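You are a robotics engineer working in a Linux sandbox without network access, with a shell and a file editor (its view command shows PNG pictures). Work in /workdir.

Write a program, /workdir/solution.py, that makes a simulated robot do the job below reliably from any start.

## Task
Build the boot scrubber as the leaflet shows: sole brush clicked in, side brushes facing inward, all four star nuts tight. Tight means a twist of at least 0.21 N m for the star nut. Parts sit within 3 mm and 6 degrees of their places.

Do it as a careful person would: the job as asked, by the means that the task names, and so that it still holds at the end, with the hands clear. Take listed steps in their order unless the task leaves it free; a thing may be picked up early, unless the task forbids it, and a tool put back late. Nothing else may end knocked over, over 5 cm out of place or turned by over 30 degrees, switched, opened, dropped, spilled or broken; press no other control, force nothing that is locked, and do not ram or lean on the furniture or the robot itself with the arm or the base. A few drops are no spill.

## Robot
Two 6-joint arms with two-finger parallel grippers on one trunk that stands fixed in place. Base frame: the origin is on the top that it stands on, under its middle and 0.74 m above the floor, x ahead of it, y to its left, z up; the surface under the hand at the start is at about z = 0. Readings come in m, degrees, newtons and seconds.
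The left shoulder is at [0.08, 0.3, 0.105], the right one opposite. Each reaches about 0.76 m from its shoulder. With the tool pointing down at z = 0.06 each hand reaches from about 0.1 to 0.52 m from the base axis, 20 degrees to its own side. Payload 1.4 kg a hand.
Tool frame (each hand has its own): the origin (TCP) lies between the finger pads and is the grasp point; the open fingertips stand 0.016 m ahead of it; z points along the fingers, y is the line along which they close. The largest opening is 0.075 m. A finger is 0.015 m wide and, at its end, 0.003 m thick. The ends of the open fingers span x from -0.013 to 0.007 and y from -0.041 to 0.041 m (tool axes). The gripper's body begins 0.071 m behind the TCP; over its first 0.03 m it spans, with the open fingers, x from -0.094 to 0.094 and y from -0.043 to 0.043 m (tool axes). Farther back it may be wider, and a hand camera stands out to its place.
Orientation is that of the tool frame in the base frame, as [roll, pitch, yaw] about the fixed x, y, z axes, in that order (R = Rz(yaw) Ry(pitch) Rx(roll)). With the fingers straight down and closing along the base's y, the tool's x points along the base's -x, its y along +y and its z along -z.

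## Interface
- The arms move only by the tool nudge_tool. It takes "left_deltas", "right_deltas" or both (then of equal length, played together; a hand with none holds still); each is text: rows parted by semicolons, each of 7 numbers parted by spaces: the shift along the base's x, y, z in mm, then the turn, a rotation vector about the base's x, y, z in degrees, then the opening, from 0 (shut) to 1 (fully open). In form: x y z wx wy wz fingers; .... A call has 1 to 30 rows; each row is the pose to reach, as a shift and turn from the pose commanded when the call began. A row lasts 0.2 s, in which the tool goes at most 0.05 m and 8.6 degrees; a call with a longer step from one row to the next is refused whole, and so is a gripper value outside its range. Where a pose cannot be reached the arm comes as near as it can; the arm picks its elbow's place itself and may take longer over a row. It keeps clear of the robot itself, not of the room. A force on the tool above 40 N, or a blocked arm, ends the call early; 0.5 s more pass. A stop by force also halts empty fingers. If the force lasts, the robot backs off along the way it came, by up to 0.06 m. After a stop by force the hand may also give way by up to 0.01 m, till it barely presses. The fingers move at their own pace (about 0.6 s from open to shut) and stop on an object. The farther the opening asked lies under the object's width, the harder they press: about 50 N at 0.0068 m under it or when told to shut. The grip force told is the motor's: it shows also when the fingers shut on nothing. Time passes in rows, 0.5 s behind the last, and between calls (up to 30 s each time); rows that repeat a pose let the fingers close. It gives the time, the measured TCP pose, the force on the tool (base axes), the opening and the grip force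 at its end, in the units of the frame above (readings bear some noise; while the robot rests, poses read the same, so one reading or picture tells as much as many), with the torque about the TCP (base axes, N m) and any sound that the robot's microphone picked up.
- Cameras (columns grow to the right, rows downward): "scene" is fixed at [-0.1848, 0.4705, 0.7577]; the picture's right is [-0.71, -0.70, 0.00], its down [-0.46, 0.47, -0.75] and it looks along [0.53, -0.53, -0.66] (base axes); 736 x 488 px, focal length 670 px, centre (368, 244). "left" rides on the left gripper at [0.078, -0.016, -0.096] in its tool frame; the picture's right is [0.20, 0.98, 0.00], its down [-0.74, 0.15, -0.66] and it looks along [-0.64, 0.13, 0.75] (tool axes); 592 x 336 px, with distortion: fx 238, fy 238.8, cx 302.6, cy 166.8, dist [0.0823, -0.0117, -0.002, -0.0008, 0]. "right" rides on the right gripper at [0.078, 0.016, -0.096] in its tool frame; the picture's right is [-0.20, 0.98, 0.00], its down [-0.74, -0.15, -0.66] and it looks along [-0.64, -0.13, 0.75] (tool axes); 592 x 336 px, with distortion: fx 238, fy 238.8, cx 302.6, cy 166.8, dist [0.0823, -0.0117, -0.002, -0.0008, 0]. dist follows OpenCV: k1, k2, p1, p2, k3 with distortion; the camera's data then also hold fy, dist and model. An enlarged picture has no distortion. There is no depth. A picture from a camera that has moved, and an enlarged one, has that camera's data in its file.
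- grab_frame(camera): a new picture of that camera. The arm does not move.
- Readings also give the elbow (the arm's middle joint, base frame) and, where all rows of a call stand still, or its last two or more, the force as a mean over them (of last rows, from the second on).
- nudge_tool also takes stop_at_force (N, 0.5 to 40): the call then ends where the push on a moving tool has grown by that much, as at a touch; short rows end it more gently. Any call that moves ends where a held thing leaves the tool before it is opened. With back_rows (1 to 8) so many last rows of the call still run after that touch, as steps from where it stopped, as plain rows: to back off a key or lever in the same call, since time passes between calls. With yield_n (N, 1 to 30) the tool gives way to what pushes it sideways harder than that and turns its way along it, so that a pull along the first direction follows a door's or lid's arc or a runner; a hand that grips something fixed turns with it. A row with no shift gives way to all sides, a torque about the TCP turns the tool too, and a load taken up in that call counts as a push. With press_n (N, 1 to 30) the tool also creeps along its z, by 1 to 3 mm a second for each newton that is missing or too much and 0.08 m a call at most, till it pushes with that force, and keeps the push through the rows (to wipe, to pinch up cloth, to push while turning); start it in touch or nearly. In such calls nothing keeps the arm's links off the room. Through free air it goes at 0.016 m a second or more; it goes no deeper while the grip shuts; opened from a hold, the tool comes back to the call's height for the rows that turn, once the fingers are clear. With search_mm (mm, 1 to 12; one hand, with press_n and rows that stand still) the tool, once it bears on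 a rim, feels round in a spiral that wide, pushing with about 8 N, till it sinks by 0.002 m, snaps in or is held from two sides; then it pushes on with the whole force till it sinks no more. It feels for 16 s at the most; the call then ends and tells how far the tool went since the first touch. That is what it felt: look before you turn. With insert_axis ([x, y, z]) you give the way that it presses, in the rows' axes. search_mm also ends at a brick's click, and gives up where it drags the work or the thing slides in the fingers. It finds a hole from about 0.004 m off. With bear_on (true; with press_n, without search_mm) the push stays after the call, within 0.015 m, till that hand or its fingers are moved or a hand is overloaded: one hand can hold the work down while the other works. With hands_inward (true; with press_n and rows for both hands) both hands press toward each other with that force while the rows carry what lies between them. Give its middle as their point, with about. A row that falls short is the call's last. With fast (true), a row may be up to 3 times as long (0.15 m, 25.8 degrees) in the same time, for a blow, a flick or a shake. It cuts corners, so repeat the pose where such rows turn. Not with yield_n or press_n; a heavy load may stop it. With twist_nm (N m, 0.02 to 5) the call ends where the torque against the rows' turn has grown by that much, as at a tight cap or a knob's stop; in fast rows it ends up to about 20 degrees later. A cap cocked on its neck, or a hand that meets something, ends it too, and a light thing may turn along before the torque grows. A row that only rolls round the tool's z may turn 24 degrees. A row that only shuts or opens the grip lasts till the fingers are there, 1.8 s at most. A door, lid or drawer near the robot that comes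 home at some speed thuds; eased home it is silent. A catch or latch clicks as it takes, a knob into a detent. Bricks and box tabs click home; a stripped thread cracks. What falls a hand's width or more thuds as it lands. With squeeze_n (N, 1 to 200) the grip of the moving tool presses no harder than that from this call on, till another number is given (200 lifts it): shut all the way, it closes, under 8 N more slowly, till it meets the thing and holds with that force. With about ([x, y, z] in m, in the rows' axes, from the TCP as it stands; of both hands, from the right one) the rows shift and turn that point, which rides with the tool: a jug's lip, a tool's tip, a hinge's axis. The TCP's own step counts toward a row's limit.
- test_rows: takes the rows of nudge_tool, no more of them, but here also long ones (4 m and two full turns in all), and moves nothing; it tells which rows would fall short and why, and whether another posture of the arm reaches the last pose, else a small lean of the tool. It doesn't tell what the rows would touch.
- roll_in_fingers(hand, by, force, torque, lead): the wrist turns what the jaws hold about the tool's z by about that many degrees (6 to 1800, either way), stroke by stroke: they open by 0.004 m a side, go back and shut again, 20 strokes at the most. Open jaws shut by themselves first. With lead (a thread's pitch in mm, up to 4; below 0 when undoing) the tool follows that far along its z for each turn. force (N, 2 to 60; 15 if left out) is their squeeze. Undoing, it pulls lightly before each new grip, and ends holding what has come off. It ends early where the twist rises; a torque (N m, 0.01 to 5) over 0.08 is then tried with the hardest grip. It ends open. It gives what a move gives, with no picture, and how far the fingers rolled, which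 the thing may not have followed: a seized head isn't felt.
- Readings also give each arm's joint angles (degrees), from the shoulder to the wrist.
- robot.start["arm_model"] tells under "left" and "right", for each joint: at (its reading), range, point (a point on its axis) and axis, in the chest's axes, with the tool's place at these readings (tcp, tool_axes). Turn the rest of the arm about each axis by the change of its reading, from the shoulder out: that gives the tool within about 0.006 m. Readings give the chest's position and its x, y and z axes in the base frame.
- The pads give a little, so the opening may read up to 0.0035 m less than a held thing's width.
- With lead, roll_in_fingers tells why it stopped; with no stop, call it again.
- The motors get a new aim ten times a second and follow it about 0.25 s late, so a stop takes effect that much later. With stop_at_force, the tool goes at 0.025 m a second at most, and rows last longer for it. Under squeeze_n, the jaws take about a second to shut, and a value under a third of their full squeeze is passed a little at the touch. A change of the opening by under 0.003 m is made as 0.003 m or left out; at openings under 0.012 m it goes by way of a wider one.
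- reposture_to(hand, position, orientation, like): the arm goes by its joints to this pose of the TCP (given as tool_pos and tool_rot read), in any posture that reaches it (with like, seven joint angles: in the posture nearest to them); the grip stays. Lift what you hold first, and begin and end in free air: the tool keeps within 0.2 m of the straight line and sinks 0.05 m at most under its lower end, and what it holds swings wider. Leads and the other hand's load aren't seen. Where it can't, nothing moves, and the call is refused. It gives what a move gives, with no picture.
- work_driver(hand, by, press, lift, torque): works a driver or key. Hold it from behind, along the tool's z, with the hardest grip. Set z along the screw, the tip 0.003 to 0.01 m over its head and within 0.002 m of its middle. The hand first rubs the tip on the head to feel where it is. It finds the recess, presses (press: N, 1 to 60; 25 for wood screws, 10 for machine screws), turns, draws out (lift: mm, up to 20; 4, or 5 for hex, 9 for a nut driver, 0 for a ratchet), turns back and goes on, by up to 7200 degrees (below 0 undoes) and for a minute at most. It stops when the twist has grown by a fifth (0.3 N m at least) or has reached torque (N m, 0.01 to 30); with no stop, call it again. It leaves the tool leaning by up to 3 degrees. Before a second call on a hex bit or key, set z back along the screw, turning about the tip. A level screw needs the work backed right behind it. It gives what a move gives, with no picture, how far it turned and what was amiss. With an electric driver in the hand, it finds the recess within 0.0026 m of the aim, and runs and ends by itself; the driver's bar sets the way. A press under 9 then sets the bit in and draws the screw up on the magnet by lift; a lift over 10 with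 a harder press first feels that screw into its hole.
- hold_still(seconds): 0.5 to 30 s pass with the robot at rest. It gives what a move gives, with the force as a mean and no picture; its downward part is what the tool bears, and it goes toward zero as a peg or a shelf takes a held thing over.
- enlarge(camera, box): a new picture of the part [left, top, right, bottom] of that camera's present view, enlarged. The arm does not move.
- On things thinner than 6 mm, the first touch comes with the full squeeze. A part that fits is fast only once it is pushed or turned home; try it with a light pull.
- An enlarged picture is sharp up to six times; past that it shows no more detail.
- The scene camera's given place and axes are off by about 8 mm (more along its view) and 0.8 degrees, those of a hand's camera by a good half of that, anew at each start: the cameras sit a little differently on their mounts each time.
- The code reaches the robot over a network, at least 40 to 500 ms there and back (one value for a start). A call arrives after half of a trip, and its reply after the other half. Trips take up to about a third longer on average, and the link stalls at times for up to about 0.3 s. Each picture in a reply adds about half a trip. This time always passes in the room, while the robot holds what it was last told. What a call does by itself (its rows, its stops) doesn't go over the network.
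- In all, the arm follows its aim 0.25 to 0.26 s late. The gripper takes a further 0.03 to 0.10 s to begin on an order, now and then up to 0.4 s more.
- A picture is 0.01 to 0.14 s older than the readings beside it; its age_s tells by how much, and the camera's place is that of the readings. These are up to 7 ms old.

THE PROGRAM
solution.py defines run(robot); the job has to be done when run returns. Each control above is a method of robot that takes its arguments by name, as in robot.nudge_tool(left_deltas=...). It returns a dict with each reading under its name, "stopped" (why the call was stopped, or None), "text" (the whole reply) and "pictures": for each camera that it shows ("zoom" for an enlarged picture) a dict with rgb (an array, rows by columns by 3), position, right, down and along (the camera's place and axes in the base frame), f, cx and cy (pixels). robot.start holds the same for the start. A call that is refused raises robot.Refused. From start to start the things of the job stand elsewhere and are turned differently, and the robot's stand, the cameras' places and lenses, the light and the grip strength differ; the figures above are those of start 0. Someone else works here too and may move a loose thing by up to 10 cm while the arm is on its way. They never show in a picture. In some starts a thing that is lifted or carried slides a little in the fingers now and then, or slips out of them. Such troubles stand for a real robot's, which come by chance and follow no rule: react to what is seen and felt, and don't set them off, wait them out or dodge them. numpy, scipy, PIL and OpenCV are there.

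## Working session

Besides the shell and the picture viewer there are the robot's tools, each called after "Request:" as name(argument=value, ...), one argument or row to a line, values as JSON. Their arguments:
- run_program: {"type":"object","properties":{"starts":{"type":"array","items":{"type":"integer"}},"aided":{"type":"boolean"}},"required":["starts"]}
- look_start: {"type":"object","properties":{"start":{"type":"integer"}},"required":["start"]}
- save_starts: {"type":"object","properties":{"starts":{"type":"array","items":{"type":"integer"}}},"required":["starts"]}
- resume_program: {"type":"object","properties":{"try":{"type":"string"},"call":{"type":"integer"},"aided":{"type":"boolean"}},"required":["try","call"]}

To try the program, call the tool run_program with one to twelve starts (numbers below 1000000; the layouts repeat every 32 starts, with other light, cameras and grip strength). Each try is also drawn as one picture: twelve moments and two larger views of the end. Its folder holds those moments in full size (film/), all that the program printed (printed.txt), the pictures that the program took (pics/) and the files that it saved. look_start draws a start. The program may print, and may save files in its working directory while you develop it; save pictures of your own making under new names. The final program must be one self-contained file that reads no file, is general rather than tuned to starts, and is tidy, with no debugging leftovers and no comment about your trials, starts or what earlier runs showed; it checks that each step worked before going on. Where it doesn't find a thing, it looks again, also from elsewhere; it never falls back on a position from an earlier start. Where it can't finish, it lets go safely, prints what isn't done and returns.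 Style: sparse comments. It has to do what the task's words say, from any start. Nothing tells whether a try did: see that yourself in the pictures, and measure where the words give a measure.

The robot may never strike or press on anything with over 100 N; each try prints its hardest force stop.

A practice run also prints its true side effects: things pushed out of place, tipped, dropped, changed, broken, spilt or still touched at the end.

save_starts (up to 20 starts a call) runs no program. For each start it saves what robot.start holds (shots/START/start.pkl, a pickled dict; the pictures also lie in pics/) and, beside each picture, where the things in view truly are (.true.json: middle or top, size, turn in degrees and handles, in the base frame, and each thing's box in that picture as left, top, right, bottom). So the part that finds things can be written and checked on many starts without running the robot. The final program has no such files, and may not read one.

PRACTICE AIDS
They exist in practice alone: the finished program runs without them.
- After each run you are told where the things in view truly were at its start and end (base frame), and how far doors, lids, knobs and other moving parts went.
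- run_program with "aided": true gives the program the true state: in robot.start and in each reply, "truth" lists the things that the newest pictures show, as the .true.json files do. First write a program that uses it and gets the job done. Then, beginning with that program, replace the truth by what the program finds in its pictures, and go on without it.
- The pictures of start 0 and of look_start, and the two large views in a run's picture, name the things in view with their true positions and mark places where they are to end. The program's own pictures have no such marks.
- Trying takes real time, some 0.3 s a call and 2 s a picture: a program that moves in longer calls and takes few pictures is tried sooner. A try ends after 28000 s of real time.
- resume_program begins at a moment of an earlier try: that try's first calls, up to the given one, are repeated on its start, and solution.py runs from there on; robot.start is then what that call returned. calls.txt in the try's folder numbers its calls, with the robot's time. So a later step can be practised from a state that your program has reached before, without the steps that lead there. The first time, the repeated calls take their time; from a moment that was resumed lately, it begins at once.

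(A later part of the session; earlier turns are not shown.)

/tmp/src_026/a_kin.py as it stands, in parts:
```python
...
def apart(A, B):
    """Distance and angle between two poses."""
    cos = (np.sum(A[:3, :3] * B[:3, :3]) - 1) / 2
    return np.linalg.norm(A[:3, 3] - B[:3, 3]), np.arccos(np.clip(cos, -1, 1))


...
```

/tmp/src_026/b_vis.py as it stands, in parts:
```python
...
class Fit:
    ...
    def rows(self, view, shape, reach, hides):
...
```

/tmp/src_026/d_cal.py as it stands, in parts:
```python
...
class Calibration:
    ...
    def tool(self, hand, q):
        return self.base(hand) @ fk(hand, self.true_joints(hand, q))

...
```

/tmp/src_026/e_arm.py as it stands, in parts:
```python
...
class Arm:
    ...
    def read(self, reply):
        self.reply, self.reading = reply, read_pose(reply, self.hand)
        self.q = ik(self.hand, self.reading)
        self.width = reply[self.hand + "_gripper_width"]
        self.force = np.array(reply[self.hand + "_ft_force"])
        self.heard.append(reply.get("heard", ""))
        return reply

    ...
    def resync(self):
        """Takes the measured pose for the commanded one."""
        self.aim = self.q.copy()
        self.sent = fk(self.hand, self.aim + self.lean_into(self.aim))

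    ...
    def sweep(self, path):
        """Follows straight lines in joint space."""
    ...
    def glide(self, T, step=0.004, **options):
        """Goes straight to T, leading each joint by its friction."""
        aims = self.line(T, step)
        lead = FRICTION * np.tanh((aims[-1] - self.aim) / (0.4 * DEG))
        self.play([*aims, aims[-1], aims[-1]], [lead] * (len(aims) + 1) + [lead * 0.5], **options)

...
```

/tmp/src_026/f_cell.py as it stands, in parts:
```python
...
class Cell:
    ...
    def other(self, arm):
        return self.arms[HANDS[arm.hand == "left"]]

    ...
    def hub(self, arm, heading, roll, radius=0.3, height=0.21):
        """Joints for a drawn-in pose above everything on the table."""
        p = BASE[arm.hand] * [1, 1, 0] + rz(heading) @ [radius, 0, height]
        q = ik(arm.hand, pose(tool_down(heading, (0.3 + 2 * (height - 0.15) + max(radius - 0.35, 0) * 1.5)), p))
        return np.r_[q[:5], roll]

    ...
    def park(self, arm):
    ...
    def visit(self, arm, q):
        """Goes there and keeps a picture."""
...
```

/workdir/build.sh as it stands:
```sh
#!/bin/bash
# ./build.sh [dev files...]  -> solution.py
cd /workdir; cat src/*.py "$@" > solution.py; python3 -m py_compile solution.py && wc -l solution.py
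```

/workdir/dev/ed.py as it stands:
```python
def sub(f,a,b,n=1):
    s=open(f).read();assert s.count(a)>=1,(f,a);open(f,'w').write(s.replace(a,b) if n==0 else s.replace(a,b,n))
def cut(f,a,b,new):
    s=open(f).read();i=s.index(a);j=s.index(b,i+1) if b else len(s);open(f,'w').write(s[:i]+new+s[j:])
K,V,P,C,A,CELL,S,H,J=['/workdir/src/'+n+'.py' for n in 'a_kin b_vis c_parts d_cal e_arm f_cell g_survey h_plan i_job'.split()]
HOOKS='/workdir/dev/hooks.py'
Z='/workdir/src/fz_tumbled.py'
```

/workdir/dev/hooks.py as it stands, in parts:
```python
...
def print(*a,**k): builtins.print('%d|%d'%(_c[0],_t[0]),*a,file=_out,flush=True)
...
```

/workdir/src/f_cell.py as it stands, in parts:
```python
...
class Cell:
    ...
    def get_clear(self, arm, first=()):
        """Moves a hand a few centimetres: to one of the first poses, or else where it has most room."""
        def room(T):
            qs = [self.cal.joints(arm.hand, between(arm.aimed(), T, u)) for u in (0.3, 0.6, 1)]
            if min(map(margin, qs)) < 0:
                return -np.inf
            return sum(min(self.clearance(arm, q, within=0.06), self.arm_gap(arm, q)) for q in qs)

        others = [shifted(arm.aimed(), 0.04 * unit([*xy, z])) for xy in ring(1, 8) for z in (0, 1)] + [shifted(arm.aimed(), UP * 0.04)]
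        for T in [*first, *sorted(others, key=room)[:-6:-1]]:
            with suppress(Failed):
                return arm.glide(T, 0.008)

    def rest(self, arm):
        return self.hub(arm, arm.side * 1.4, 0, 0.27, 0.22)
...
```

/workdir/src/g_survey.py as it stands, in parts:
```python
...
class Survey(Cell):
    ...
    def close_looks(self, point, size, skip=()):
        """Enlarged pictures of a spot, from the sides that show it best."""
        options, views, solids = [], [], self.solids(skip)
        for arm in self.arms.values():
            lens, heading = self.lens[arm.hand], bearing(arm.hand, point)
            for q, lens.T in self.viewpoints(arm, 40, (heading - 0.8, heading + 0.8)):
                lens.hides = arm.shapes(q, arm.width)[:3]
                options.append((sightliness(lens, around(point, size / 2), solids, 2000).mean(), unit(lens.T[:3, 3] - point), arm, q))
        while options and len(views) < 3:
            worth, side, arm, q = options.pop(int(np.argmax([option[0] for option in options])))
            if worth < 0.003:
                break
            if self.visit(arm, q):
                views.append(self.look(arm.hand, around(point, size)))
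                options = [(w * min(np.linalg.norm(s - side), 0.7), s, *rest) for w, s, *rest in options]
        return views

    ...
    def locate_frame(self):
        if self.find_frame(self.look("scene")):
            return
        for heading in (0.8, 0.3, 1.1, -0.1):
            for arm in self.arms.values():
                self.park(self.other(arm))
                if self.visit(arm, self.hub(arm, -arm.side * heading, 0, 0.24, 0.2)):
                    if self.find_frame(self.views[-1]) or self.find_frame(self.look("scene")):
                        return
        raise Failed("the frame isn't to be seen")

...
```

```bash
cd /workdir && python3 - <<'EOF'
exec(open('/workdir/dev/ed.py').read())
sub(CELL,'''            with suppress(Failed):
                return arm.glide(T, 0.008)
''','''            with suppress(Failed):
                arm.glide(T, 0.008)
                return arm.resync() if apart(arm.tool(), T)[0] > 0.007 else None
''')
sub(S,'''                break
            if self.visit(arm, q):
                views.append(''','''                break
            self.park(self.other(arm))
            if self.visit(arm, q):
                views.append(''')
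EOF
sed -n '/^26[0-9]|/,/^285|/p' runs/026_start124/out.txt | cut -c1-220 | head -40; echo; sed -n '/^26[4-9]|/,/^275|/p' runs/026_start107/out.txt | cut -c1-220 | head -30
```

```text
261|519  held sup 0.78 130 views 2 x [ 0.62 -2.22  0.35 -0.    0.19  1.26] cpu 0.4
264|530   grip right at [149.53 -98.85 174.37] err [ 1.27 -2.28  3.86] dq [-0.1  -0.85 -0.2   0.65 -0.2  -0.12] F [-0.7 -0.9  0. ] M [-0.03, -0.04, 0.01] w 28.6
265|530  thing scraper bar sup 0.82 165 x [-3.03 -1.78  1.08 -1.83  1.29 -0.18]
266|531   grip right at [149.53 -98.85 174.27] err [ 1.27 -2.28  3.76] dq [-0.1  -0.85 -0.18  0.62 -0.2  -0.12] F [ 0.  -0.5  0.9] M [-0.02, 0.02, -0.04] w 28.6
267|532    ! right hand out of reach, approached as far as the arm can row 2 (row 2: the arm would meet the robot's body; short by 0.006 m and 0.0 degrees)
267|532 TROUBLE right hand out of reach, approached as far as the arm can
268|533   grip right at [147.94 -91.39 164.55] err [-0.01 -0.09 -0.  ] dq [ 0.03  0.05 -0.01  0.07 -0.04  0.03] F [ 0.1 -1.9 -0.4] M [-0.05, -0.04, -0.04] w 28.6
269|534   grip right at [148.03 -91.67 165.04] err [ 0.08 -0.37  0.5 ] dq [-0.    0.08 -0.16  0.33 -0.    0.04] F [ 0.4 -3.  -0.7] M [-0.02, -0.06, 0.0] w 42.8
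270|534   grip left at [202.93 -72.43 140.07] err [ 0.46 -1.17  5.8 ] dq [-0.11 -0.51 -0.62  0.32  0.41 -0.62] F [-0.4  0.  -1.4] M [0.01, -0.02, 0.03] w 44.4
270|534   get_clear left 1
271|536   glide left at [202.02 -71.   142.44] err [-0.43  0.25 -1.84] dq [-0.1  -0.2   0.63 -0.65  0.38 -0.63] F [-0.1  0.1 -3.9] M [-0.06, -0.06, 0.0] w 44.4
272|536  frame scene sup 0.51 440 x [ 0.05  0.08  0.02  0.   -0.   -0.05] sd [0.22 0.21 0.46] 
272|536 STEP deliver cpu 93
272|536 STEP set_aside cpu 93
272|536 DETOUR scraper bar None False cpu 0.4
272|536 STEP hand_over cpu 94
272|536 HANDOVER scraper bar left (array([-56.,  18., 124., -27.,  15., -87.]), array([ 0.36, -0.13,  0.1 ]), 'cost 3.9', array([-20.  ,   0.  ,  33.06])) cpu 1.4
276|554  held sup 0.80 195 views 3 x [ 1.3  -2.28  0.44 -0.    0.25  1.42] cpu 0.5
278|560   grip right at [ 291.68 -219.78  128.79] err [-1.77  7.18 -3.75] dq [ 1.68 -0.9   1.71 -2.45 -0.73  4.15] F [ 0.7 -0.3  1.4] M [-0.01, 0.02, -0.01] w 28.6
279|560  thing nut sup 0.77 125 x [ 1.36  1.88  0.02 -0.    0.01 -0.01]
279|560  thing scraper bar sup 0.64 162 x [-2.37 -0.54 -1.96  2.29 -0.74 -0.7 ]
280|561   grip right at [ 291.68 -219.78  128.79] err [-1.77  7.18 -3.75] dq [ 1.68 -0.9   1.71 -2.45 -0.73  4.15] F [-0.1 -0.2  0.6] M [-0.01, 0.01, -0.01] w 28.6
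282|568   settle right at [ 316.59 -212.88  137.22] err [0.16 0.15 0.31] dq [ 0.05 -0.01 -0.07  0.01 -0.03 -0.03] F [-1.  -0.3 -0.6] M [-0.01, -0.04, 0.01] w 28.6
283|568  thing scraper bar sup 0.73 166 x [-2.58 -2.16  0.93 -4.39  1.51 -0.29]
284|572   settle right at [ 311.57 -211.38  136.35] err [ 0.41 -0.08 -0.1 ] dq [-0.01  0.03  0.01 -0.11 -0.02  0.03] F [-0.6 -0.3  0. ] M [0.0, -0.01, 0.02] w 28.6
285|575   glide right at [ 323.86 -184.39  101.92] err [-0.53 -0.99 -1.8 ] dq [-0.28 -0.1   0.55 -0.4   0.25 -0.32] F [-0.5 -0.6  0.1] M [0.03, 0.0, 0.01] w 28.6

268|623 EXAMINE scraper bar 0.73 [364.15   7.52  27.42] tilt 89 cpu 1.1
268|623 ADOPT scraper bar 0.4 0.73(364,8,@89)
268|623 STEP fetch cpu 90
268|623 PLAN scraper bar [364.15   7.52  27.42] tilt 89 seat 0 None cpu 0.5
268|623 DETOUR scraper bar None False cpu 0.4
268|623 HANDOVER scraper bar left (array([-28.,   7., 107.,  52., -40.,  28.]), array([0.3 , 0.07, 0.11]), 'cost 3.1', array([-0. ,  0. , 32.5])) cpu 1.6
270|636   grip left at [380.36  28.32  93.49] err [-0.53 -0.32  3.71] dq [-0.35 -0.9   0.46 -0.42  0.7  -0.08] F [-2.3  1.7 -0.9] M [-0.04, -0.04, 0.04] w 68.6
271|636  thing sleeve sup 0.78 113 x [ 0.01 -0.69 -0.09  0.01 -0.03  0.01]
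271|636  thing scraper bar sup 0.33 102 x [-1.82 -0.03 -3.72 -0.04 -0.61  0.21]
271|636 TROUBLE the scraper bar isn't where it was
272|638   grip left at [380.36  28.32  93.49] err [-0.53 -0.32  3.71] dq [-0.35 -0.9   0.46 -0.42  0.7  -0.08] F [-2.   1.5 -1.2] M [-0.01, -0.03, 0.01] w 68.6
273|639   grip left at [380.27  28.03  93.58] err [-0.63 -0.61  3.8 ] dq [-0.39 -0.89  0.41 -0.42  0.7  -0.13] F [-1.1  0.6 -1.3] M [-0.03, -0.04, 0.0] w 74.9
274|639  frame scene sup 0.75 961 x [-0.01 -0.01  0.05 -0.01  0.   -0.01] sd [0.1  0.17 0.36] 
274|639 STEP survey_again (array([0.36, 0.01, 0.03]),)
293|674 cover cpu 0.7
302|697 cover cpu 0.7
302|697 ADOPT scraper bar 1 0.36(447,229,@0)
302|697 STRAYS scraper bar 0.84(374,85,1) 0.73(374,86,-0) 0.73(374,86,-0) 0.64(359,51,1) cpu 5.8
309|721    ! right hand out of reach, approached as far as the arm can row 5 (row 5: the arm would meet the other arm; short by 0.014 m and 3.0 degrees)
309|721   get_clear right 0
310|723   glide right at [346.06  -4.88 193.33] err [-17.95  30.92  -1.78] dq [ 2.79 -0.59  1.68 -3.17  5.3   0.06] F [ 1.8  0.3 -1.7] M [0.02, 0.05, -0.01] w 74.9
311|724    ! left hand out of reach, approached as far as the arm can row 3 (row 3: the arm would meet the other arm; short by 0.014 m and 3.0 degrees)
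311|724   get_clear left 0
312|727   glide left at [346.11 116.99 214.46] err [  5.09 -21.66  -3.29] dq [-1.5   2.06 -0.72 -2.54 -1.41  1.47] F [0.8 0.9 1.4] M [-0.26, -0.02, 0.0] w 74.9
313|731    ! right hand out of reach, approached as far as the arm can row 17 (row 17: joint 4 at its end (1 is at the shoulder); short by 0.005 m and 3.0 degrees)
313|731   get_clear right 0
314|733   glide right at [361.14 -37.33 210.31] err [-42.78   3.48 -18.24] dq [ 2.64  0.75  0.28  8.09  4.39 -1.55] F [ 3.   0.  -0.2] M [0.09, 0.11, -0.05] w 74.9
314|733   route None cpu 0.9
315|742   get_clear right 0
316|744   glide right at [  63.   -547.79  232.33] err [-0.39  0.   -1.22] dq [-0.3  -0.67  1.01 -0.93  0.28  0.18] F [ 0.8  2.5 -1.4] M [-0.04, 0.06, 0.0] w 74.9
```

```bash
cd /workdir && ls runs/026_start107 | head -30; grep -E "^ ?(308|309|310|311|312|313|314) " runs/026_start107/calls.txt | cut -c1-600; grep -h "out of reach" runs/02[3-6]*/out.txt | cut -c1-200 | wc -l
```

```text
calls.txt
film
film.png
o
out.txt
pics
printed.txt
solution.py
state_110.pkl
state_153.pkl
state_160.pkl
state_171.pkl
state_198.pkl
state_211.pkl
state_230.pkl
state_268.pkl
state_274.pkl
state_324.pkl
state_333.pkl
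state_346.pkl
state_362.pkl
state_381.pkl
state_403.pkl
state_459.pkl
state_472.pkl
state_487.pkl
state_500.pkl
state_514.pkl
state_526.pkl
state_540.pkl
308 718.8 s enlarge
309 721.0 s nudge_tool
310 723.3 s nudge_tool
311 724.8 s nudge_tool
312 727.1 s nudge_tool
313 731.6 s nudge_tool
314 733.9 s nudge_tool
69
```

```bash
cd /workdir && cat > dev/y8.py <<'EOF'

def work(job):
    r=job.robot;L,R=job.arms['left'],job.arms['right']
    for a in (L,R): a.sweep([job.hub(a,a.q[0],0,0.24,0.22)])
    L.sweep([job.hub(L,-0.8,0,0.36,0.21)])
    R.sweep([job.hub(R,0.1,0,0.3,0.21)])
    def go(rows):
        rep=r.nudge_tool(right_deltas=';'.join('%.1f %.1f %.1f 0 0 0 1'%tuple(x) for x in rows));print(np.array(rows[-1]),np.array(rep['right_tool_pos'])*1000,rep['right_tool_rot'])
    print(R.reply['right_tool_pos'],L.reply['left_tool_pos'])
    go([[0,40*k,0] for k in range(1,9)]+[[0,320,0]]);go([[0,0,0]]*3);go([[0,-30*k,0] for k in range(1,5)]+[[0,-120,0]]*2)
    go([[0,40*k,0] for k in range(1,5)]+[[0,160-40*k,0] for k in range(1,5)]+[[0,0,0]]);go([[0,0,0]]*3)
    go([[0,40*k,0] for k in range(1,5)]);go([[0,0,0]]*3);go([[0,-30*k,0] for k in range(1,5)]+[[0,-120,0]]*2)
    print(r.last['text'])
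EOF
./build.sh dev/hooks.py dev/y8.py; grep -h "out of reach" runs/02[3-6]*/out.txt | sed 's/.*(row [0-9]*: //; s/; short.*//' | sort | uniq -c
```

```text
2699 solution.py
      1 175|351 TROUBLE left hand out of reach, approached as far as the arm can
      1 201|388 TROUBLE left hand out of reach, approached as far as the arm can
      1 266|613 TROUBLE right hand out of reach, approached as far as the arm can
      1 267|532 TROUBLE right hand out of reach, approached as far as the arm can
      1 270|617 TROUBLE right hand out of reach, approached as far as the arm can
      1 278|630 TROUBLE right hand out of reach, approached as far as the arm can
      1 284|637 TROUBLE right hand out of reach, approached as far as the arm can
      1 312|702 TROUBLE right hand out of reach, approached as far as the arm can
      1 317|710 TROUBLE right hand out of reach, approached as far as the arm can
      1 <run_path>.Failed: right hand out of reach, approached as far as the arm can
      1 joint 4 at its end (1 is at the shoulder)
     48 the arm would meet the other arm
     10 the arm would meet the robot's body
```

Request:
run_program(
  starts=[0],
)

```text
start 0: the program ran to its end; ended at 20 s after 12 calls; force stops 0; side effects: none; picture: runs/027_start0/film.png
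truly, at the start (base frame, m): scrubber frame middle [0.278, -0.063, 0.058], turned 108.0 degrees; side brush middle [0.288, 0.276, 0.022], turned -77.0 degrees; side brush middle [0.229, -0.37, 0.022], turned -177.0 degrees; scraper bar middle [0.45, 0.281, 0.031], turned -78.0 degrees; spacer sleeve middle [0.528, 0.278, 0.019], turned 0.0 degrees; spacer sleeve middle [0.452, 0.12, 0.019], turned -143.0 degrees; spacer sleeve middle [0.306, -0.331, 0.019], turned -34.0 degrees; spacer sleeve middle [0.603, -0.33, 0.019], turned 88.0 degrees; sole brush middle [0.263, 0.161, 0.023], turned -82.0 degrees; star nut middle [0.544, -0.175, 0.009], turned 171.0 degrees; star nut middle [0.634, -0.378, 0.009], turned 60.0 degrees; star nut middle [0.322, -0.262, 0.009], turned 54.0 degrees; star nut middle [0.472, -0.411, 0.012], turned 101.0 degrees; slotted stand middle [0.45, 0.281, 0.013], turned -78.0 degrees; long peg board middle [0.5, -0.19, 0.01], turned -90.0 degrees; leaflet middle [0.684, -0.067, 0.133], turned -91.0 degrees
truly, at the end (base frame, m): scrubber frame middle [0.278, -0.063, 0.058], turned 108.0 degrees; side brush middle [0.288, 0.276, 0.022], turned -77.0 degrees; side brush middle [0.229, -0.37, 0.022], turned -177.0 degrees; scraper bar middle [0.45, 0.281, 0.031], turned -78.0 degrees; spacer sleeve middle [0.528, 0.278, 0.019], turned 0.0 degrees; spacer sleeve middle [0.452, 0.12, 0.019], turned -143.0 degrees; spacer sleeve middle [0.306, -0.331, 0.019], turned -34.0 degrees; spacer sleeve middle [0.603, -0.33, 0.019], turned 88.0 degrees; sole brush middle [0.263, 0.161, 0.023], turned -82.0 degrees; star nut middle [0.544, -0.175, 0.009], turned 171.0 degrees; star nut middle [0.634, -0.378, 0.009], turned 60.0 degrees; star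 nut middle [0.322, -0.262, 0.009], turned 54.0 degrees; star nut middle [0.472, -0.411, 0.012], turned 101.0 degrees; long peg board middle [0.5, -0.19, 0.01], turned -90.0 degrees; slotted stand middle [0.45, 0.281, 0.013], turned -78.0 degrees; leaflet middle [0.684, -0.067, 0.133], turned -91.0 degrees
```

```bash
cd /workdir && cat runs/027_start0/out.txt | cut -c1-250 | head -40
```

```text
4|8 [0.3527, -0.2705, 0.207] [0.309, 0.0434, 0.2101]
5|9    ! right hand out of reach, approached as far as the arm can row 6 (row 6: the arm would meet the other arm; short by 0.04 m and 0.0 degrees)
5|9 [  0 320   0] [356.4 -69.9 209.2] [179.4, 24.3, -174.1]
6|11 [0 0 0] [356.4 -69.9 209.2] [179.4, 24.3, -174.1]
7|13 [   0 -120    0] [ 360.5 -190.4  207. ] [-179.5, 23.4, -174.5]
8|14    ! right hand out of reach, approached as far as the arm can row 4 (row 4: the arm would meet the other arm; short by 0.037 m and 0.0 degrees)
8|14 [0 0 0] [357.5 -68.3 210.7] [179.4, 24.2, -174.0]
9|16 [0 0 0] [357.5 -68.4 210.8] [179.4, 24.2, -174.0]
10|16    ! right hand out of reach, approached as far as the arm can row 1 (row 1: the arm would meet the other arm; short by 0.041 m and 0.0 degrees)
10|16 [  0 160   0] [357.6 -68.3 210.9] [179.4, 24.2, -174.0]
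11|18 [0 0 0] [357.6 -68.3 210.9] [179.4, 24.2, -174.0]
12|20 [   0 -120    0] [ 357.4 -187.5  209.2] [-179.5, 23.4, -174.5]
12|20 time_s: 20.1
left_tool_pos: [0.3091, 0.0429, 0.2103]
left_tool_rot: [-179.4, 24.4, 133.9]
left_ft_force: [-0.7, 1.1, 0.4]
left_mean force: [-0.47, 0.45, 0.15]
left_ft_torque: [-0.01, 0.01, -0.02]
left_gripper_width: 0.0749
left_finger_force: 0.1
left_joint angles: [45.6, 8.7, 0.0, 76.2, 70.7, 89.2, -0.5]
left_elbow: [0.102, 0.2571, 0.3661]
right_tool_pos: [0.3574, -0.1875, 0.2092]
right_tool_rot: [-179.5, 23.4, -174.5]
right_ft_force: [1.9, 0.6, 1.7]
right_mean force: [1.91, 0.58, 1.66]
right_ft_torque: [-0.02, 0.0, -0.02]
right_gripper_width: 0.0749
right_finger_force: 0.1
right_joint angles: [22.3, 1.3, 0.0, 84.3, 72.0, 97.1, 15.5]
right_elbow: [0.0841, -0.2901, 0.369]
right joints allow a turn about the tool's z of: [100.0, -140.0]
chest position: [-0.0001, 0.0001, 0.1051]
chest axes: [[1.0, 0.0, 0.0], [0.0, 1.0, 0.0], [0.0, 0.0, 1.0]]
12|20 CPU 1 s, 100 MB
```

```bash
cd /workdir && ./build.sh dev/hooks.py && python3 dev/offline.py 2 5 9 10 2>&1 | cut -c1-200
```

```text
2686 solution.py
2 16s  |so l3 |sc l2 |sl l2 r2 r2 r2 |si l2 l2 |nu r2 r2 l3 r3 | l225 l142 l172 l225
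5 13s  |so l3 |sc l2 |sl r2 l2 l3 |si l2 l2 |nu r2 r2 r3 | l187 l225 l225 l150
9 16s  |so l3 |sc l2 |sl r2 l2 l2 |si l2 r2 |nu r2 l2 l2 l3 | l195 l225 l225 l150
10 16s  |so l3 |sc l2 |sl l2 l2 r2 l2 |si l2 r4 |nu r2 l2 r3 r3 | l225 l165 r225 r142
```

Request:
run_program(
  starts=[130,133,137,138,145,146,148,149,150,153,154,158],
)

```text
start 130: the program ran to its end; ended at 1668 s after 723 calls; force stops 0; side effects: none; picture: runs/028_start130/film.png
truly, at the start (base frame, m): scrubber frame middle [0.218, 0.091, 0.058], turned 4.0 degrees; side brush middle [0.273, 0.45, 0.022], turned 124.0 degrees; side brush middle [0.198, -0.17, 0.022], turned -168.0 degrees; scraper bar middle [0.466, 0.326, 0.031], turned -92.0 degrees; spacer sleeve middle [0.357, -0.097, 0.019], turned -156.0 degrees; spacer sleeve middle [0.427, 0.177, 0.019], turned -84.0 degrees; spacer sleeve middle [0.38, -0.014, 0.019], turned -60.0 degrees; spacer sleeve middle [0.521, -0.22, 0.028], turned -109.0 degrees; sole brush middle [0.252, 0.313, 0.023], turned -79.0 degrees; star nut middle [0.478, 0.0, 0.018], turned -38.0 degrees; star nut middle [0.463, -0.295, 0.009], turned 3.0 degrees; star nut middle [0.558, 0.023, 0.009], turned 36.0 degrees; star nut middle [0.408, -0.259, 0.009], turned 2.0 degrees; slotted stand middle [0.466, 0.326, 0.013], turned -92.0 degrees; long peg board middle [0.5, -0.04, 0.01], turned -90.0 degrees; leaflet middle [0.701, 0.198, 0.133], turned -90.0 degrees
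truly, at the end (base frame, m): scrubber frame middle [0.218, 0.091, 0.058], turned 4.0 degrees; side brush middle [0.134, 0.099, 0.076], turned 4.0 degrees; side brush middle [0.299, 0.112, 0.076], turned -176.0 degrees; scraper bar middle [0.226, -0.002, 0.039], turned -176.0 degrees; spacer sleeve middle [0.307, 0.175, 0.035], turned -99.0 degrees; spacer sleeve middle [0.125, 0.037, 0.035], turned 34.0 degrees; spacer sleeve middle [0.116, 0.16, 0.035], turned -6.0 degrees; sole brush middle [0.217, 0.106, 0.039], turned -176.0 degrees; star nut middle [0.308, 0.175, 0.107], turned -14.0 degrees; star nut middle [0.317, 0.051, 0.107], turned 34.0 degrees; star nut middle [0.116, 0.16, 0.107], turned 90.0 degrees; star nut middle [0.126, 0.037, 0.107], turned 42.0 degrees

start 133: the program ran to its end; ended at 1803 s after 732 calls; force stops 0; side effects: none; picture: runs/028_start133/film.png
truly, at the start (base frame, m): scrubber frame middle [0.248, 0.101, 0.058], turned -92.0 degrees; side brush middle [0.215, 0.557, 0.022], turned -35.0 degrees; side brush middle [0.315, -0.102, 0.022], turned 86.0 degrees; scraper bar middle [0.461, 0.394, 0.031], turned -93.0 degrees; spacer sleeve middle [0.446, -0.001, 0.028], turned 68.0 degrees; spacer sleeve middle [0.393, 0.284, 0.019], turned -145.0 degrees; spacer sleeve middle [0.382, -0.172, 0.019], turned -101.0 degrees; sole brush middle [0.245, 0.324, 0.023], turned 95.0 degrees; star nut middle [0.519, -0.302, 0.009], turned 40.0 degrees; star nut middle [0.59, -0.205, 0.009], turned -98.0 degrees; star nut middle [0.333, -0.231, 0.009], turned -74.0 degrees; star nut middle [0.413, -0.314, 0.009], turned 96.0 degrees; slotted stand middle [0.461, 0.394, 0.013], turned -93.0 degrees;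 leaflet middle [0.626, 0.115, 0.133], turned -91.0 degrees; long peg board middle [0.449, -0.037, 0.01], turned -90.0 degrees
truly, at the end (base frame, m): scrubber frame middle [0.248, 0.101, 0.058], turned -92.0 degrees; side brush middle [0.265, 0.183, 0.076], turned -92.0 degrees; side brush middle [0.26, 0.018, 0.076], turned 88.0 degrees; scraper bar middle [0.155, 0.105, 0.039], turned 88.0 degrees; spacer sleeve middle [0.197, 0.007, 0.035], turned -144.0 degrees; spacer sleeve middle [0.204, 0.198, 0.035], turned -109.0 degrees; sole brush middle [0.263, 0.1, 0.039], turned 88.0 degrees; star nut middle [0.204, 0.199, 0.107], turned -57.0 degrees; star nut middle [0.328, 0.194, 0.107], turned -56.0 degrees; star nut middle [0.197, 0.007, 0.107], turned 121.0 degrees; slotted stand middle [0.46, 0.394, 0.013], turned -93.0 degrees

start 137: the program ran to its end; ended at 1555 s after 687 calls; force stops 0; side effects: none; picture: runs/028_start137/film.png
truly, at the start (base frame, m): scrubber frame middle [0.283, 0.119, 0.058], turned -86.0 degrees; side brush middle [0.193, 0.507, 0.022], turned 19.0 degrees; side brush middle [0.405, -0.12, 0.022], turned -174.0 degrees; scraper bar middle [0.478, 0.43, 0.031], turned -82.0 degrees; spacer sleeve middle [0.551, 0.413, 0.019], turned 6.0 degrees; spacer sleeve middle [0.336, -0.045, 0.019], turned -57.0 degrees; spacer sleeve middle [0.453, 0.26, 0.019], turned 152.0 degrees; spacer sleeve middle [0.338, -0.094, 0.019], turned -36.0 degrees; sole brush middle [0.257, 0.337, 0.023], turned 94.0 degrees; star nut middle [0.517, 0.062, 0.018], turned 13.0 degrees; star nut middle [0.189, -0.051, 0.009], turned 0.0 degrees; star nut middle [0.218, -0.161, 0.009], turned -41.0 degrees;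 star nut middle [0.391, -0.266, 0.009], turned -133.0 degrees; slotted stand middle [0.478, 0.43, 0.013], turned -82.0 degrees; long peg board middle [0.498, 0.01, 0.01], turned -89.0 degrees; leaflet middle [0.685, 0.127, 0.133], turned -91.0 degrees
truly, at the end (base frame, m): scrubber frame middle [0.283, 0.119, 0.058], turned -86.0 degrees; side brush middle [0.193, 0.507, 0.022], turned 19.0 degrees; side brush middle [0.405, -0.12, 0.022], turned -174.0 degrees; scraper bar middle [0.191, 0.111, 0.039], turned 94.0 degrees; spacer sleeve middle [0.243, 0.02, 0.035], turned -20.0 degrees; spacer sleeve middle [0.367, 0.029, 0.035], turned 25.0 degrees; spacer sleeve middle [0.297, 0.168, 0.024], turned 173.0 degrees; spacer sleeve middle [0.352, 0.22, 0.035], turned -41.0 degrees; sole brush middle [0.298, 0.12, 0.039], turned 94.0 degrees; star nut middle [0.517, 0.062, 0.018], turned 13.0 degrees; star nut middle [0.189, -0.051, 0.009], turned 0.0 degrees; star nut middle [0.218, -0.161, 0.009], turned -41.0 degrees; long peg board middle [0.498, 0.01, 0.01], turned -89.0 degrees; slotted stand middle [0.479, 0.43, 0.013], turned -81.0 degrees

start 138: the program ran to its end; ended at 2720 s after 1218 calls; force stops 0; side effects: none; picture: runs/028_start138/film.png
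truly, at the start (base frame, m): scrubber frame middle [0.322, 0.05, 0.058], turned -90.0 degrees; side brush middle [0.211, 0.436, 0.022], turned -173.0 degrees; side brush middle [0.289, -0.2, 0.022], turned -90.0 degrees; scraper bar middle [0.479, 0.365, 0.031], turned -77.0 degrees; spacer sleeve middle [0.154, -0.025, 0.019], turned -145.0 degrees; spacer sleeve middle [0.334, -0.134, 0.019], turned 8.0 degrees; spacer sleeve middle [0.478, 0.231, 0.019], turned 173.0 degrees; spacer sleeve middle [0.467, 0.145, 0.019], turned 57.0 degrees; sole brush middle [0.274, 0.248, 0.023], turned -94.0 degrees; star nut middle [0.399, 0.247, 0.009], turned -158.0 degrees; star nut middle [0.563, -0.314, 0.009], turned 163.0 degrees; star nut middle [0.504, -0.191, 0.018], turned -90.0 degrees; star nut middle [0.44, -0.349, 0.009], turned 56.0 degrees; slotted stand middle [0.479, 0.365, 0.013], turned -77.0 degrees; long peg board middle [0.5, -0.09, 0.01], turned -90.0 degrees; leaflet middle [0.686, 0.101, 0.133], turned -89.0 degrees
truly, at the end (base frame, m): scrubber frame middle [0.322, 0.05, 0.058], turned -90.0 degrees; side brush middle [0.337, -0.033, 0.076], turned 90.0 degrees; side brush middle [0.337, 0.133, 0.076], turned -90.0 degrees; scraper bar middle [0.229, 0.051, 0.039], turned -90.0 degrees; spacer sleeve middle [0.4, -0.046, 0.035], turned 104.0 degrees; spacer sleeve middle [0.275, -0.046, 0.035], turned 161.0 degrees; sole brush middle [0.337, 0.05, 0.039], turned -90.0 degrees; star nut middle [0.399, 0.146, 0.107], turned 141.0 degrees; star nut middle [0.399, -0.046, 0.107], turned -160.0 degrees; star nut middle [0.275, 0.146, 0.107], turned -108.0 degrees; star nut middle [0.275, -0.046, 0.107], turned 73.0 degrees

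start 145: the program ran to its end; ended at 1922 s after 722 calls; force stops 0; side effects: none; picture: runs/028_start145/film.png
truly, at the start (base frame, m): scrubber frame middle [0.212, 0.044, 0.058], turned 84.0 degrees; side brush middle [0.264, 0.536, 0.022], turned 37.0 degrees; side brush middle [0.359, -0.189, 0.022], turned -100.0 degrees; scraper bar middle [0.499, 0.372, 0.031], turned -91.0 degrees; spacer sleeve middle [0.518, 0.201, 0.019], turned 157.0 degrees; spacer sleeve middle [0.383, 0.163, 0.019], turned 54.0 degrees; spacer sleeve middle [0.405, 0.275, 0.019], turned -80.0 degrees; spacer sleeve middle [0.509, -0.311, 0.019], turned 75.0 degrees; sole brush middle [0.27, 0.299, 0.023], turned -75.0 degrees; star nut middle [0.282, -0.345, 0.009], turned -86.0 degrees; star nut middle [0.549, 0.025, 0.009], turned -8.0 degrees; star nut middle [0.479, 0.021, 0.018], turned -10.0 degrees; slotted stand middle [0.499, 0.372, 0.013], turned -91.0 degrees; long peg board middle [0.5, -0.04, 0.01], turned -90.0 degrees; leaflet middle [0.679, 0.081, 0.133], turned -90.0 degrees
truly, at the end (base frame, m): scrubber frame middle [0.212, 0.044, 0.058], turned 84.0 degrees; side brush middle [0.206, 0.128, 0.076], turned -96.0 degrees; side brush middle [0.19, -0.037, 0.076], turned 84.0 degrees; scraper bar middle [0.306, 0.036, 0.039], turned 84.0 degrees; spacer sleeve middle [0.127, -0.043, 0.035], turned 140.0 degrees; sole brush middle [0.198, 0.046, 0.039], turned -95.0 degrees; star nut middle [0.127, -0.044, 0.107], turned -8.0 degrees; star nut middle [0.146, 0.147, 0.107], turned 14.0 degrees; star nut middle [0.269, 0.135, 0.107], turned -67.0 degrees

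start 146: the program ran to its end; ended at 1726 s after 707 calls; force stops 0; side effects: none; picture: runs/028_start146/film.png
truly, at the start (base frame, m): scrubber frame middle [0.193, 0.004, 0.058], turned -85.0 degrees; side brush middle [0.276, 0.347, 0.022], turned -157.0 degrees; side brush middle [0.301, -0.243, 0.022], turned -146.0 degrees; scraper bar middle [0.396, 0.193, 0.031], turned -101.0 degrees; spacer sleeve middle [0.368, 0.309, 0.019], turned -78.0 degrees; spacer sleeve middle [0.456, 0.059, 0.028], turned -85.0 degrees; spacer sleeve middle [0.467, 0.103, 0.019], turned 31.0 degrees; spacer sleeve middle [0.315, -0.402, 0.019], turned 68.0 degrees; sole brush middle [0.223, 0.201, 0.023], turned -81.0 degrees; star nut middle [0.402, -0.469, 0.009], turned 139.0 degrees; star nut middle [0.549, -0.369, 0.009], turned 127.0 degrees; star nut middle [0.355, -0.007, 0.009], turned -78.0 degrees; slotted stand middle [0.396, 0.193, 0.013], turned -101.0 degrees; long peg board middle [0.443, -0.147, 0.01], turned -88.0 degrees; leaflet middle [0.642, 0.04, 0.133], turned -91.0 degrees
truly, at the end (base frame, m): scrubber frame middle [0.193, 0.004, 0.058], turned -85.0 degrees; side brush middle [0.201, 0.088, 0.076], turned -85.0 degrees; side brush middle [0.215, -0.077, 0.076], turned 95.0 degrees; scraper bar middle [0.1, -0.005, 0.039], turned -85.0 degrees; star nut middle [0.154, -0.096, 0.107], turned 132.0 degrees; star nut middle [0.278, -0.085, 0.107], turned 175.0 degrees; star nut middle [0.137, 0.095, 0.107], turned 156.0 degrees; star nut middle [0.261, 0.106, 0.107], turned -156.0 degrees

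start 148: the program ran to its end; ended at 1692 s after 758 calls; force stops 0; side effects: none; picture: runs/028_start148/film.png
truly, at the start (base frame, m): scrubber frame middle [0.311, 0.022, 0.058], turned -93.0 degrees; side brush middle [0.315, 0.378, 0.022], turned 76.0 degrees; side brush middle [0.358, -0.364, 0.022], turned -172.0 degrees; scraper bar middle [0.494, 0.291, 0.031], turned -122.0 degrees; spacer sleeve middle [0.374, 0.282, 0.019], turned -143.0 degrees; spacer sleeve middle [0.502, 0.057, 0.028], turned -175.0 degrees; spacer sleeve middle [0.368, -0.213, 0.019], turned 50.0 degrees; spacer sleeve middle [0.442, 0.192, 0.019], turned 169.0 degrees; sole brush middle [0.257, 0.235, 0.023], turned 108.0 degrees; star nut middle [0.147, -0.199, 0.009], turned 143.0 degrees; star nut middle [0.505, -0.428, 0.009], turned 100.0 degrees; star nut middle [0.625, -0.348, 0.009], turned 123.0 degrees; star nut middle [0.297, -0.15, 0.009], turned 127.0 degrees; slotted stand middle [0.494, 0.291, 0.013], turned -122.0 degrees; long peg board middle [0.517, -0.129, 0.01], turned -89.0 degrees; leaflet middle [0.695, 0.031, 0.133], turned -88.0 degrees
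truly, at the end (base frame, m): scrubber frame middle [0.311, 0.021, 0.058], turned -93.0 degrees; side brush middle [0.32, -0.062, 0.076], turned 87.0 degrees; side brush middle [0.329, 0.103, 0.076], turned -93.0 degrees; scraper bar middle [0.217, 0.028, 0.039], turned 87.0 degrees; sole brush middle [0.325, 0.021, 0.039], turned 87.0 degrees; star nut middle [0.258, -0.072, 0.107], turned 146.0 degrees; star nut middle [0.382, -0.079, 0.107], turned 119.0 degrees; star nut middle [0.393, 0.113, 0.107], turned 145.0 degrees; star nut middle [0.269, 0.12, 0.107], turned 71.0 degrees

start 149: the program ran to its end; ended at 1951 s after 774 calls; force stops 0; side effects: none; picture: runs/028_start149/film.png
truly, at the start (base frame, m): scrubber frame middle [0.233, 0.059, 0.058], turned -4.0 degrees; side brush middle [0.248, 0.437, 0.022], turned -90.0 degrees; side brush middle [0.21, -0.27, 0.022], turned -179.0 degrees; scraper bar middle [0.454, 0.281, 0.031], turned -117.0 degrees; spacer sleeve middle [0.129, -0.106, 0.019], turned 42.0 degrees; spacer sleeve middle [0.501, -0.051, 0.019], turned -32.0 degrees; spacer sleeve middle [0.287, -0.222, 0.019], turned -57.0 degrees; spacer sleeve middle [0.425, -0.127, 0.028], turned 115.0 degrees; sole brush middle [0.277, 0.282, 0.023], turned -71.0 degrees; star nut middle [0.481, 0.158, 0.009], turned 111.0 degrees; star nut middle [0.299, -0.147, 0.009], turned 141.0 degrees; star nut middle [0.375, -0.243, 0.009], turned -20.0 degrees; star nut middle [0.545, -0.265, 0.009], turned -11.0 degrees; slotted stand middle [0.454, 0.281, 0.013], turned -117.0 degrees; long peg board middle [0.443, -0.109, 0.01], turned -90.0 degrees; leaflet middle [0.637, 0.06, 0.133], turned -88.0 degrees
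truly, at the end (base frame, m): scrubber frame middle [0.233, 0.059, 0.058], turned -4.0 degrees; side brush middle [0.317, 0.067, 0.076], turned 176.0 degrees; side brush middle [0.152, 0.081, 0.076], turned -4.0 degrees; scraper bar middle [0.225, -0.035, 0.039], turned 176.0 degrees; spacer sleeve middle [0.325, 0.004, 0.035], turned 37.0 degrees; spacer sleeve middle [0.143, 0.143, 0.035], turned 23.0 degrees; spacer sleeve middle [0.334, 0.128, 0.035], turned -60.0 degrees; spacer sleeve middle [0.134, 0.02, 0.035], turned 169.0 degrees; sole brush middle [0.234, 0.073, 0.039], turned 176.0 degrees; star nut middle [0.335, 0.128, 0.107], turned 81.0 degrees; star nut middle [0.134, 0.019, 0.107], turned 154.0 degrees; star nut middle [0.325, 0.004, 0.107], turned -23.0 degrees; star nut middle [0.143, 0.143, 0.107], turned 33.0 degrees

start 150: the program ran to its end; ended at 1998 s after 743 calls; force stops 0; side effects: none; picture: runs/028_start150/film.png
truly, at the start (base frame, m): scrubber frame middle [0.348, 0.152, 0.058], turned -141.0 degrees; side brush middle [0.484, 0.455, 0.022], turned 52.0 degrees; side brush middle [0.149, 0.0, 0.022], turned -135.0 degrees; scraper bar middle [0.675, 0.324, 0.031], turned -111.0 degrees; spacer sleeve middle [0.156, 0.091, 0.019], turned 130.0 degrees; spacer sleeve middle [0.586, 0.086, 0.019], turned 28.0 degrees; spacer sleeve middle [0.368, -0.269, 0.019], turned 72.0 degrees; spacer sleeve middle [0.198, -0.13, 0.019], turned 128.0 degrees; sole brush middle [0.429, 0.357, 0.023], turned -147.0 degrees; star nut middle [0.316, -0.058, 0.009], turned 122.0 degrees; star nut middle [0.079, -0.096, 0.009], turned -62.0 degrees; star nut middle [0.183, -0.202, 0.009], turned 31.0 degrees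; star nut middle [0.319, -0.301, 0.009], turned 122.0 degrees; long peg board middle [0.396, -0.099, 0.01], turned -135.0 degrees; leaflet middle [0.633, -0.137, 0.133], turned -134.0 degrees; slotted stand middle [0.675, 0.324, 0.013], turned -111.0 degrees
truly, at the end (base frame, m): scrubber frame middle [0.348, 0.152, 0.058], turned -141.0 degrees; side brush middle [0.292, 0.089, 0.076], turned 39.0 degrees; side brush middle [0.422, 0.192, 0.076], turned -141.0 degrees; scraper bar middle [0.29, 0.225, 0.039], turned -141.0 degrees; spacer sleeve middle [0.243, 0.128, 0.035], turned 77.0 degrees; spacer sleeve middle [0.47, 0.152, 0.035], turned -19.0 degrees; spacer sleeve middle [0.321, 0.032, 0.035], turned -170.0 degrees; spacer sleeve middle [0.393, 0.249, 0.035], turned 116.0 degrees; sole brush middle [0.357, 0.14, 0.039], turned -141.0 degrees; star nut middle [0.243, 0.129, 0.107], turned 93.0 degrees; star nut middle [0.393, 0.249, 0.107], turned 0.0 degrees; star nut middle [0.47, 0.152, 0.107], turned 49.0 degrees; star nut middle [0.321, 0.032, 0.107], turned 150.0 degrees

start 153: the program ran to its end; ended at 1680 s after 731 calls; force stops 0; side effects: none; picture: runs/028_start153/film.png
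truly, at the start (base frame, m): scrubber frame middle [0.278, 0.071, 0.058], turned -161.0 degrees; side brush middle [0.245, 0.482, 0.022], turned 162.0 degrees; side brush middle [0.26, -0.302, 0.022], turned -164.0 degrees; scraper bar middle [0.438, 0.368, 0.031], turned -124.0 degrees; spacer sleeve middle [0.56, 0.229, 0.019], turned -104.0 degrees; spacer sleeve middle [0.547, 0.277, 0.019], turned 118.0 degrees; spacer sleeve middle [0.479, -0.019, 0.028], turned 62.0 degrees; spacer sleeve middle [0.477, -0.101, 0.028], turned -74.0 degrees; sole brush middle [0.25, 0.3, 0.023], turned -83.0 degrees; star nut middle [0.557, -0.048, 0.009], turned -41.0 degrees; star nut middle [0.549, 0.14, 0.009], turned -56.0 degrees; star nut middle [0.454, -0.238, 0.009], turned 105.0 degrees; slotted stand middle [0.438, 0.368, 0.013], turned -124.0 degrees; long peg board middle [0.482, 0.02, 0.01], turned -89.0 degrees; leaflet middle [0.695, 0.144, 0.133], turned -90.0 degrees
truly, at the end (base frame, m): scrubber frame middle [0.278, 0.071, 0.058], turned -161.0 degrees; side brush middle [0.204, 0.03, 0.076], turned 19.0 degrees; side brush middle [0.361, 0.084, 0.076], turned -161.0 degrees; scraper bar middle [0.248, 0.159, 0.039], turned -161.0 degrees; spacer sleeve middle [0.171, 0.085, 0.035], turned 4.0 degrees; sole brush middle [0.282, 0.057, 0.039], turned -161.0 degrees; star nut middle [0.393, 0.029, 0.107], turned -54.0 degrees; star nut middle [0.211, -0.032, 0.107], turned 28.0 degrees; star nut middle [0.354, 0.146, 0.107], turned -100.0 degrees; star nut middle [0.172, 0.085, 0.107], turned 129.0 degrees; slotted stand middle [0.438, 0.368, 0.013], turned -125.0 degrees

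start 154: the program ran to its end; ended at 1960 s after 772 calls; force stops 0; side effects: none; picture: runs/028_start154/film.png
truly, at the start (base frame, m): scrubber frame middle [0.271, 0.145, 0.058], turned 172.0 degrees; side brush middle [0.257, 0.555, 0.022], turned -79.0 degrees; side brush middle [0.193, -0.1, 0.022], turned 67.0 degrees; scraper bar middle [0.476, 0.429, 0.031], turned -117.0 degrees; spacer sleeve middle [0.492, 0.205, 0.028], turned -119.0 degrees; spacer sleeve middle [0.387, 0.468, 0.019], turned -107.0 degrees; spacer sleeve middle [0.461, -0.212, 0.019], turned 128.0 degrees; sole brush middle [0.272, 0.431, 0.023], turned -118.0 degrees; star nut middle [0.571, -0.049, 0.009], turned -3.0 degrees; star nut middle [0.547, 0.066, 0.009], turned 37.0 degrees; star nut middle [0.32, -0.037, 0.009], turned 84.0 degrees; slotted stand middle [0.476, 0.429, 0.013], turned -117.0 degrees; long peg board middle [0.494, 0.072, 0.01], turned -89.0 degrees; leaflet middle [0.688, 0.21, 0.133], turned -92.0 degrees
truly, at the end (base frame, m): scrubber frame middle [0.271, 0.145, 0.058], turned 172.0 degrees; side brush middle [0.352, 0.12, 0.076], turned 172.0 degrees; side brush middle [0.187, 0.142, 0.076], turned -8.0 degrees; scraper bar middle [0.283, 0.237, 0.039], turned 173.0 degrees; spacer sleeve middle [0.356, 0.056, 0.035], turned -153.0 degrees; spacer sleeve middle [0.373, 0.178, 0.035], turned 135.0 degrees; spacer sleeve middle [0.183, 0.205, 0.035], turned -128.0 degrees; spacer sleeve middle [0.166, 0.081, 0.035], turned -41.0 degrees; sole brush middle [0.269, 0.13, 0.039], turned 172.0 degrees; star nut middle [0.183, 0.205, 0.107], turned 27.0 degrees; star nut middle [0.166, 0.082, 0.107], turned -151.0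 degrees; star nut middle [0.356, 0.056, 0.107], turned -25.0 degrees; star nut middle [0.373, 0.179, 0.107], turned 79.0 degrees; yellow peg arm middle [0.246, -0.924, 0.045], turned 0.0 degrees

start 158: the program ran to its end; ended at 1681 s after 750 calls; force stops 0; side effects: none; picture: runs/028_start158/film.png
truly, at the start (base frame, m): scrubber frame middle [0.299, -0.091, 0.058], turned -87.0 degrees; side brush middle [0.225, 0.275, 0.022], turned -32.0 degrees; side brush middle [0.354, -0.442, 0.022], turned 4.0 degrees; scraper bar middle [0.465, 0.239, 0.031], turned -107.0 degrees; spacer sleeve middle [0.52, 0.083, 0.019], turned 12.0 degrees; spacer sleeve middle [0.461, 0.066, 0.019], turned -86.0 degrees; spacer sleeve middle [0.482, -0.413, 0.028], turned 123.0 degrees; spacer sleeve middle [0.555, -0.435, 0.008], turned -94.0 degrees; sole brush middle [0.192, 0.122, 0.023], turned -82.0 degrees; star nut middle [0.402, 0.109, 0.009], turned -128.0 degrees; star nut middle [0.337, -0.273, 0.009], turned 22.0 degrees; star nut middle [0.414, -0.301, 0.009], turned -75.0 degrees; star nut middle [0.589, -0.373, 0.009], turned 5.0 degrees; slotted stand middle [0.465, 0.239, 0.013], turned -107.0 degrees; long peg board middle [0.5, -0.24, 0.01], turned -90.0 degrees; leaflet middle [0.689, -0.042, 0.133], turned -88.0 degrees
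truly, at the end (base frame, m): scrubber frame middle [0.299, -0.091, 0.058], turned -87.0 degrees; side brush middle [0.309, -0.008, 0.076], turned -87.0 degrees; side brush middle [0.318, -0.173, 0.076], turned 93.0 degrees; scraper bar middle [0.205, -0.096, 0.039], turned 93.0 degrees; spacer sleeve middle [0.379, -0.184, 0.035], turned 151.0 degrees; spacer sleeve middle [0.256, -0.19, 0.035], turned -131.0 degrees; sole brush middle [0.313, -0.091, 0.039], turned -87.0 degrees; star nut middle [0.246, 0.002, 0.107], turned 176.0 degrees; star nut middle [0.256, -0.19, 0.107], turned 23.0 degrees; star nut middle [0.38, -0.183, 0.107], turned -80.0 degrees; star nut middle [0.37, 0.008, 0.107], turned 25.0 degrees
```

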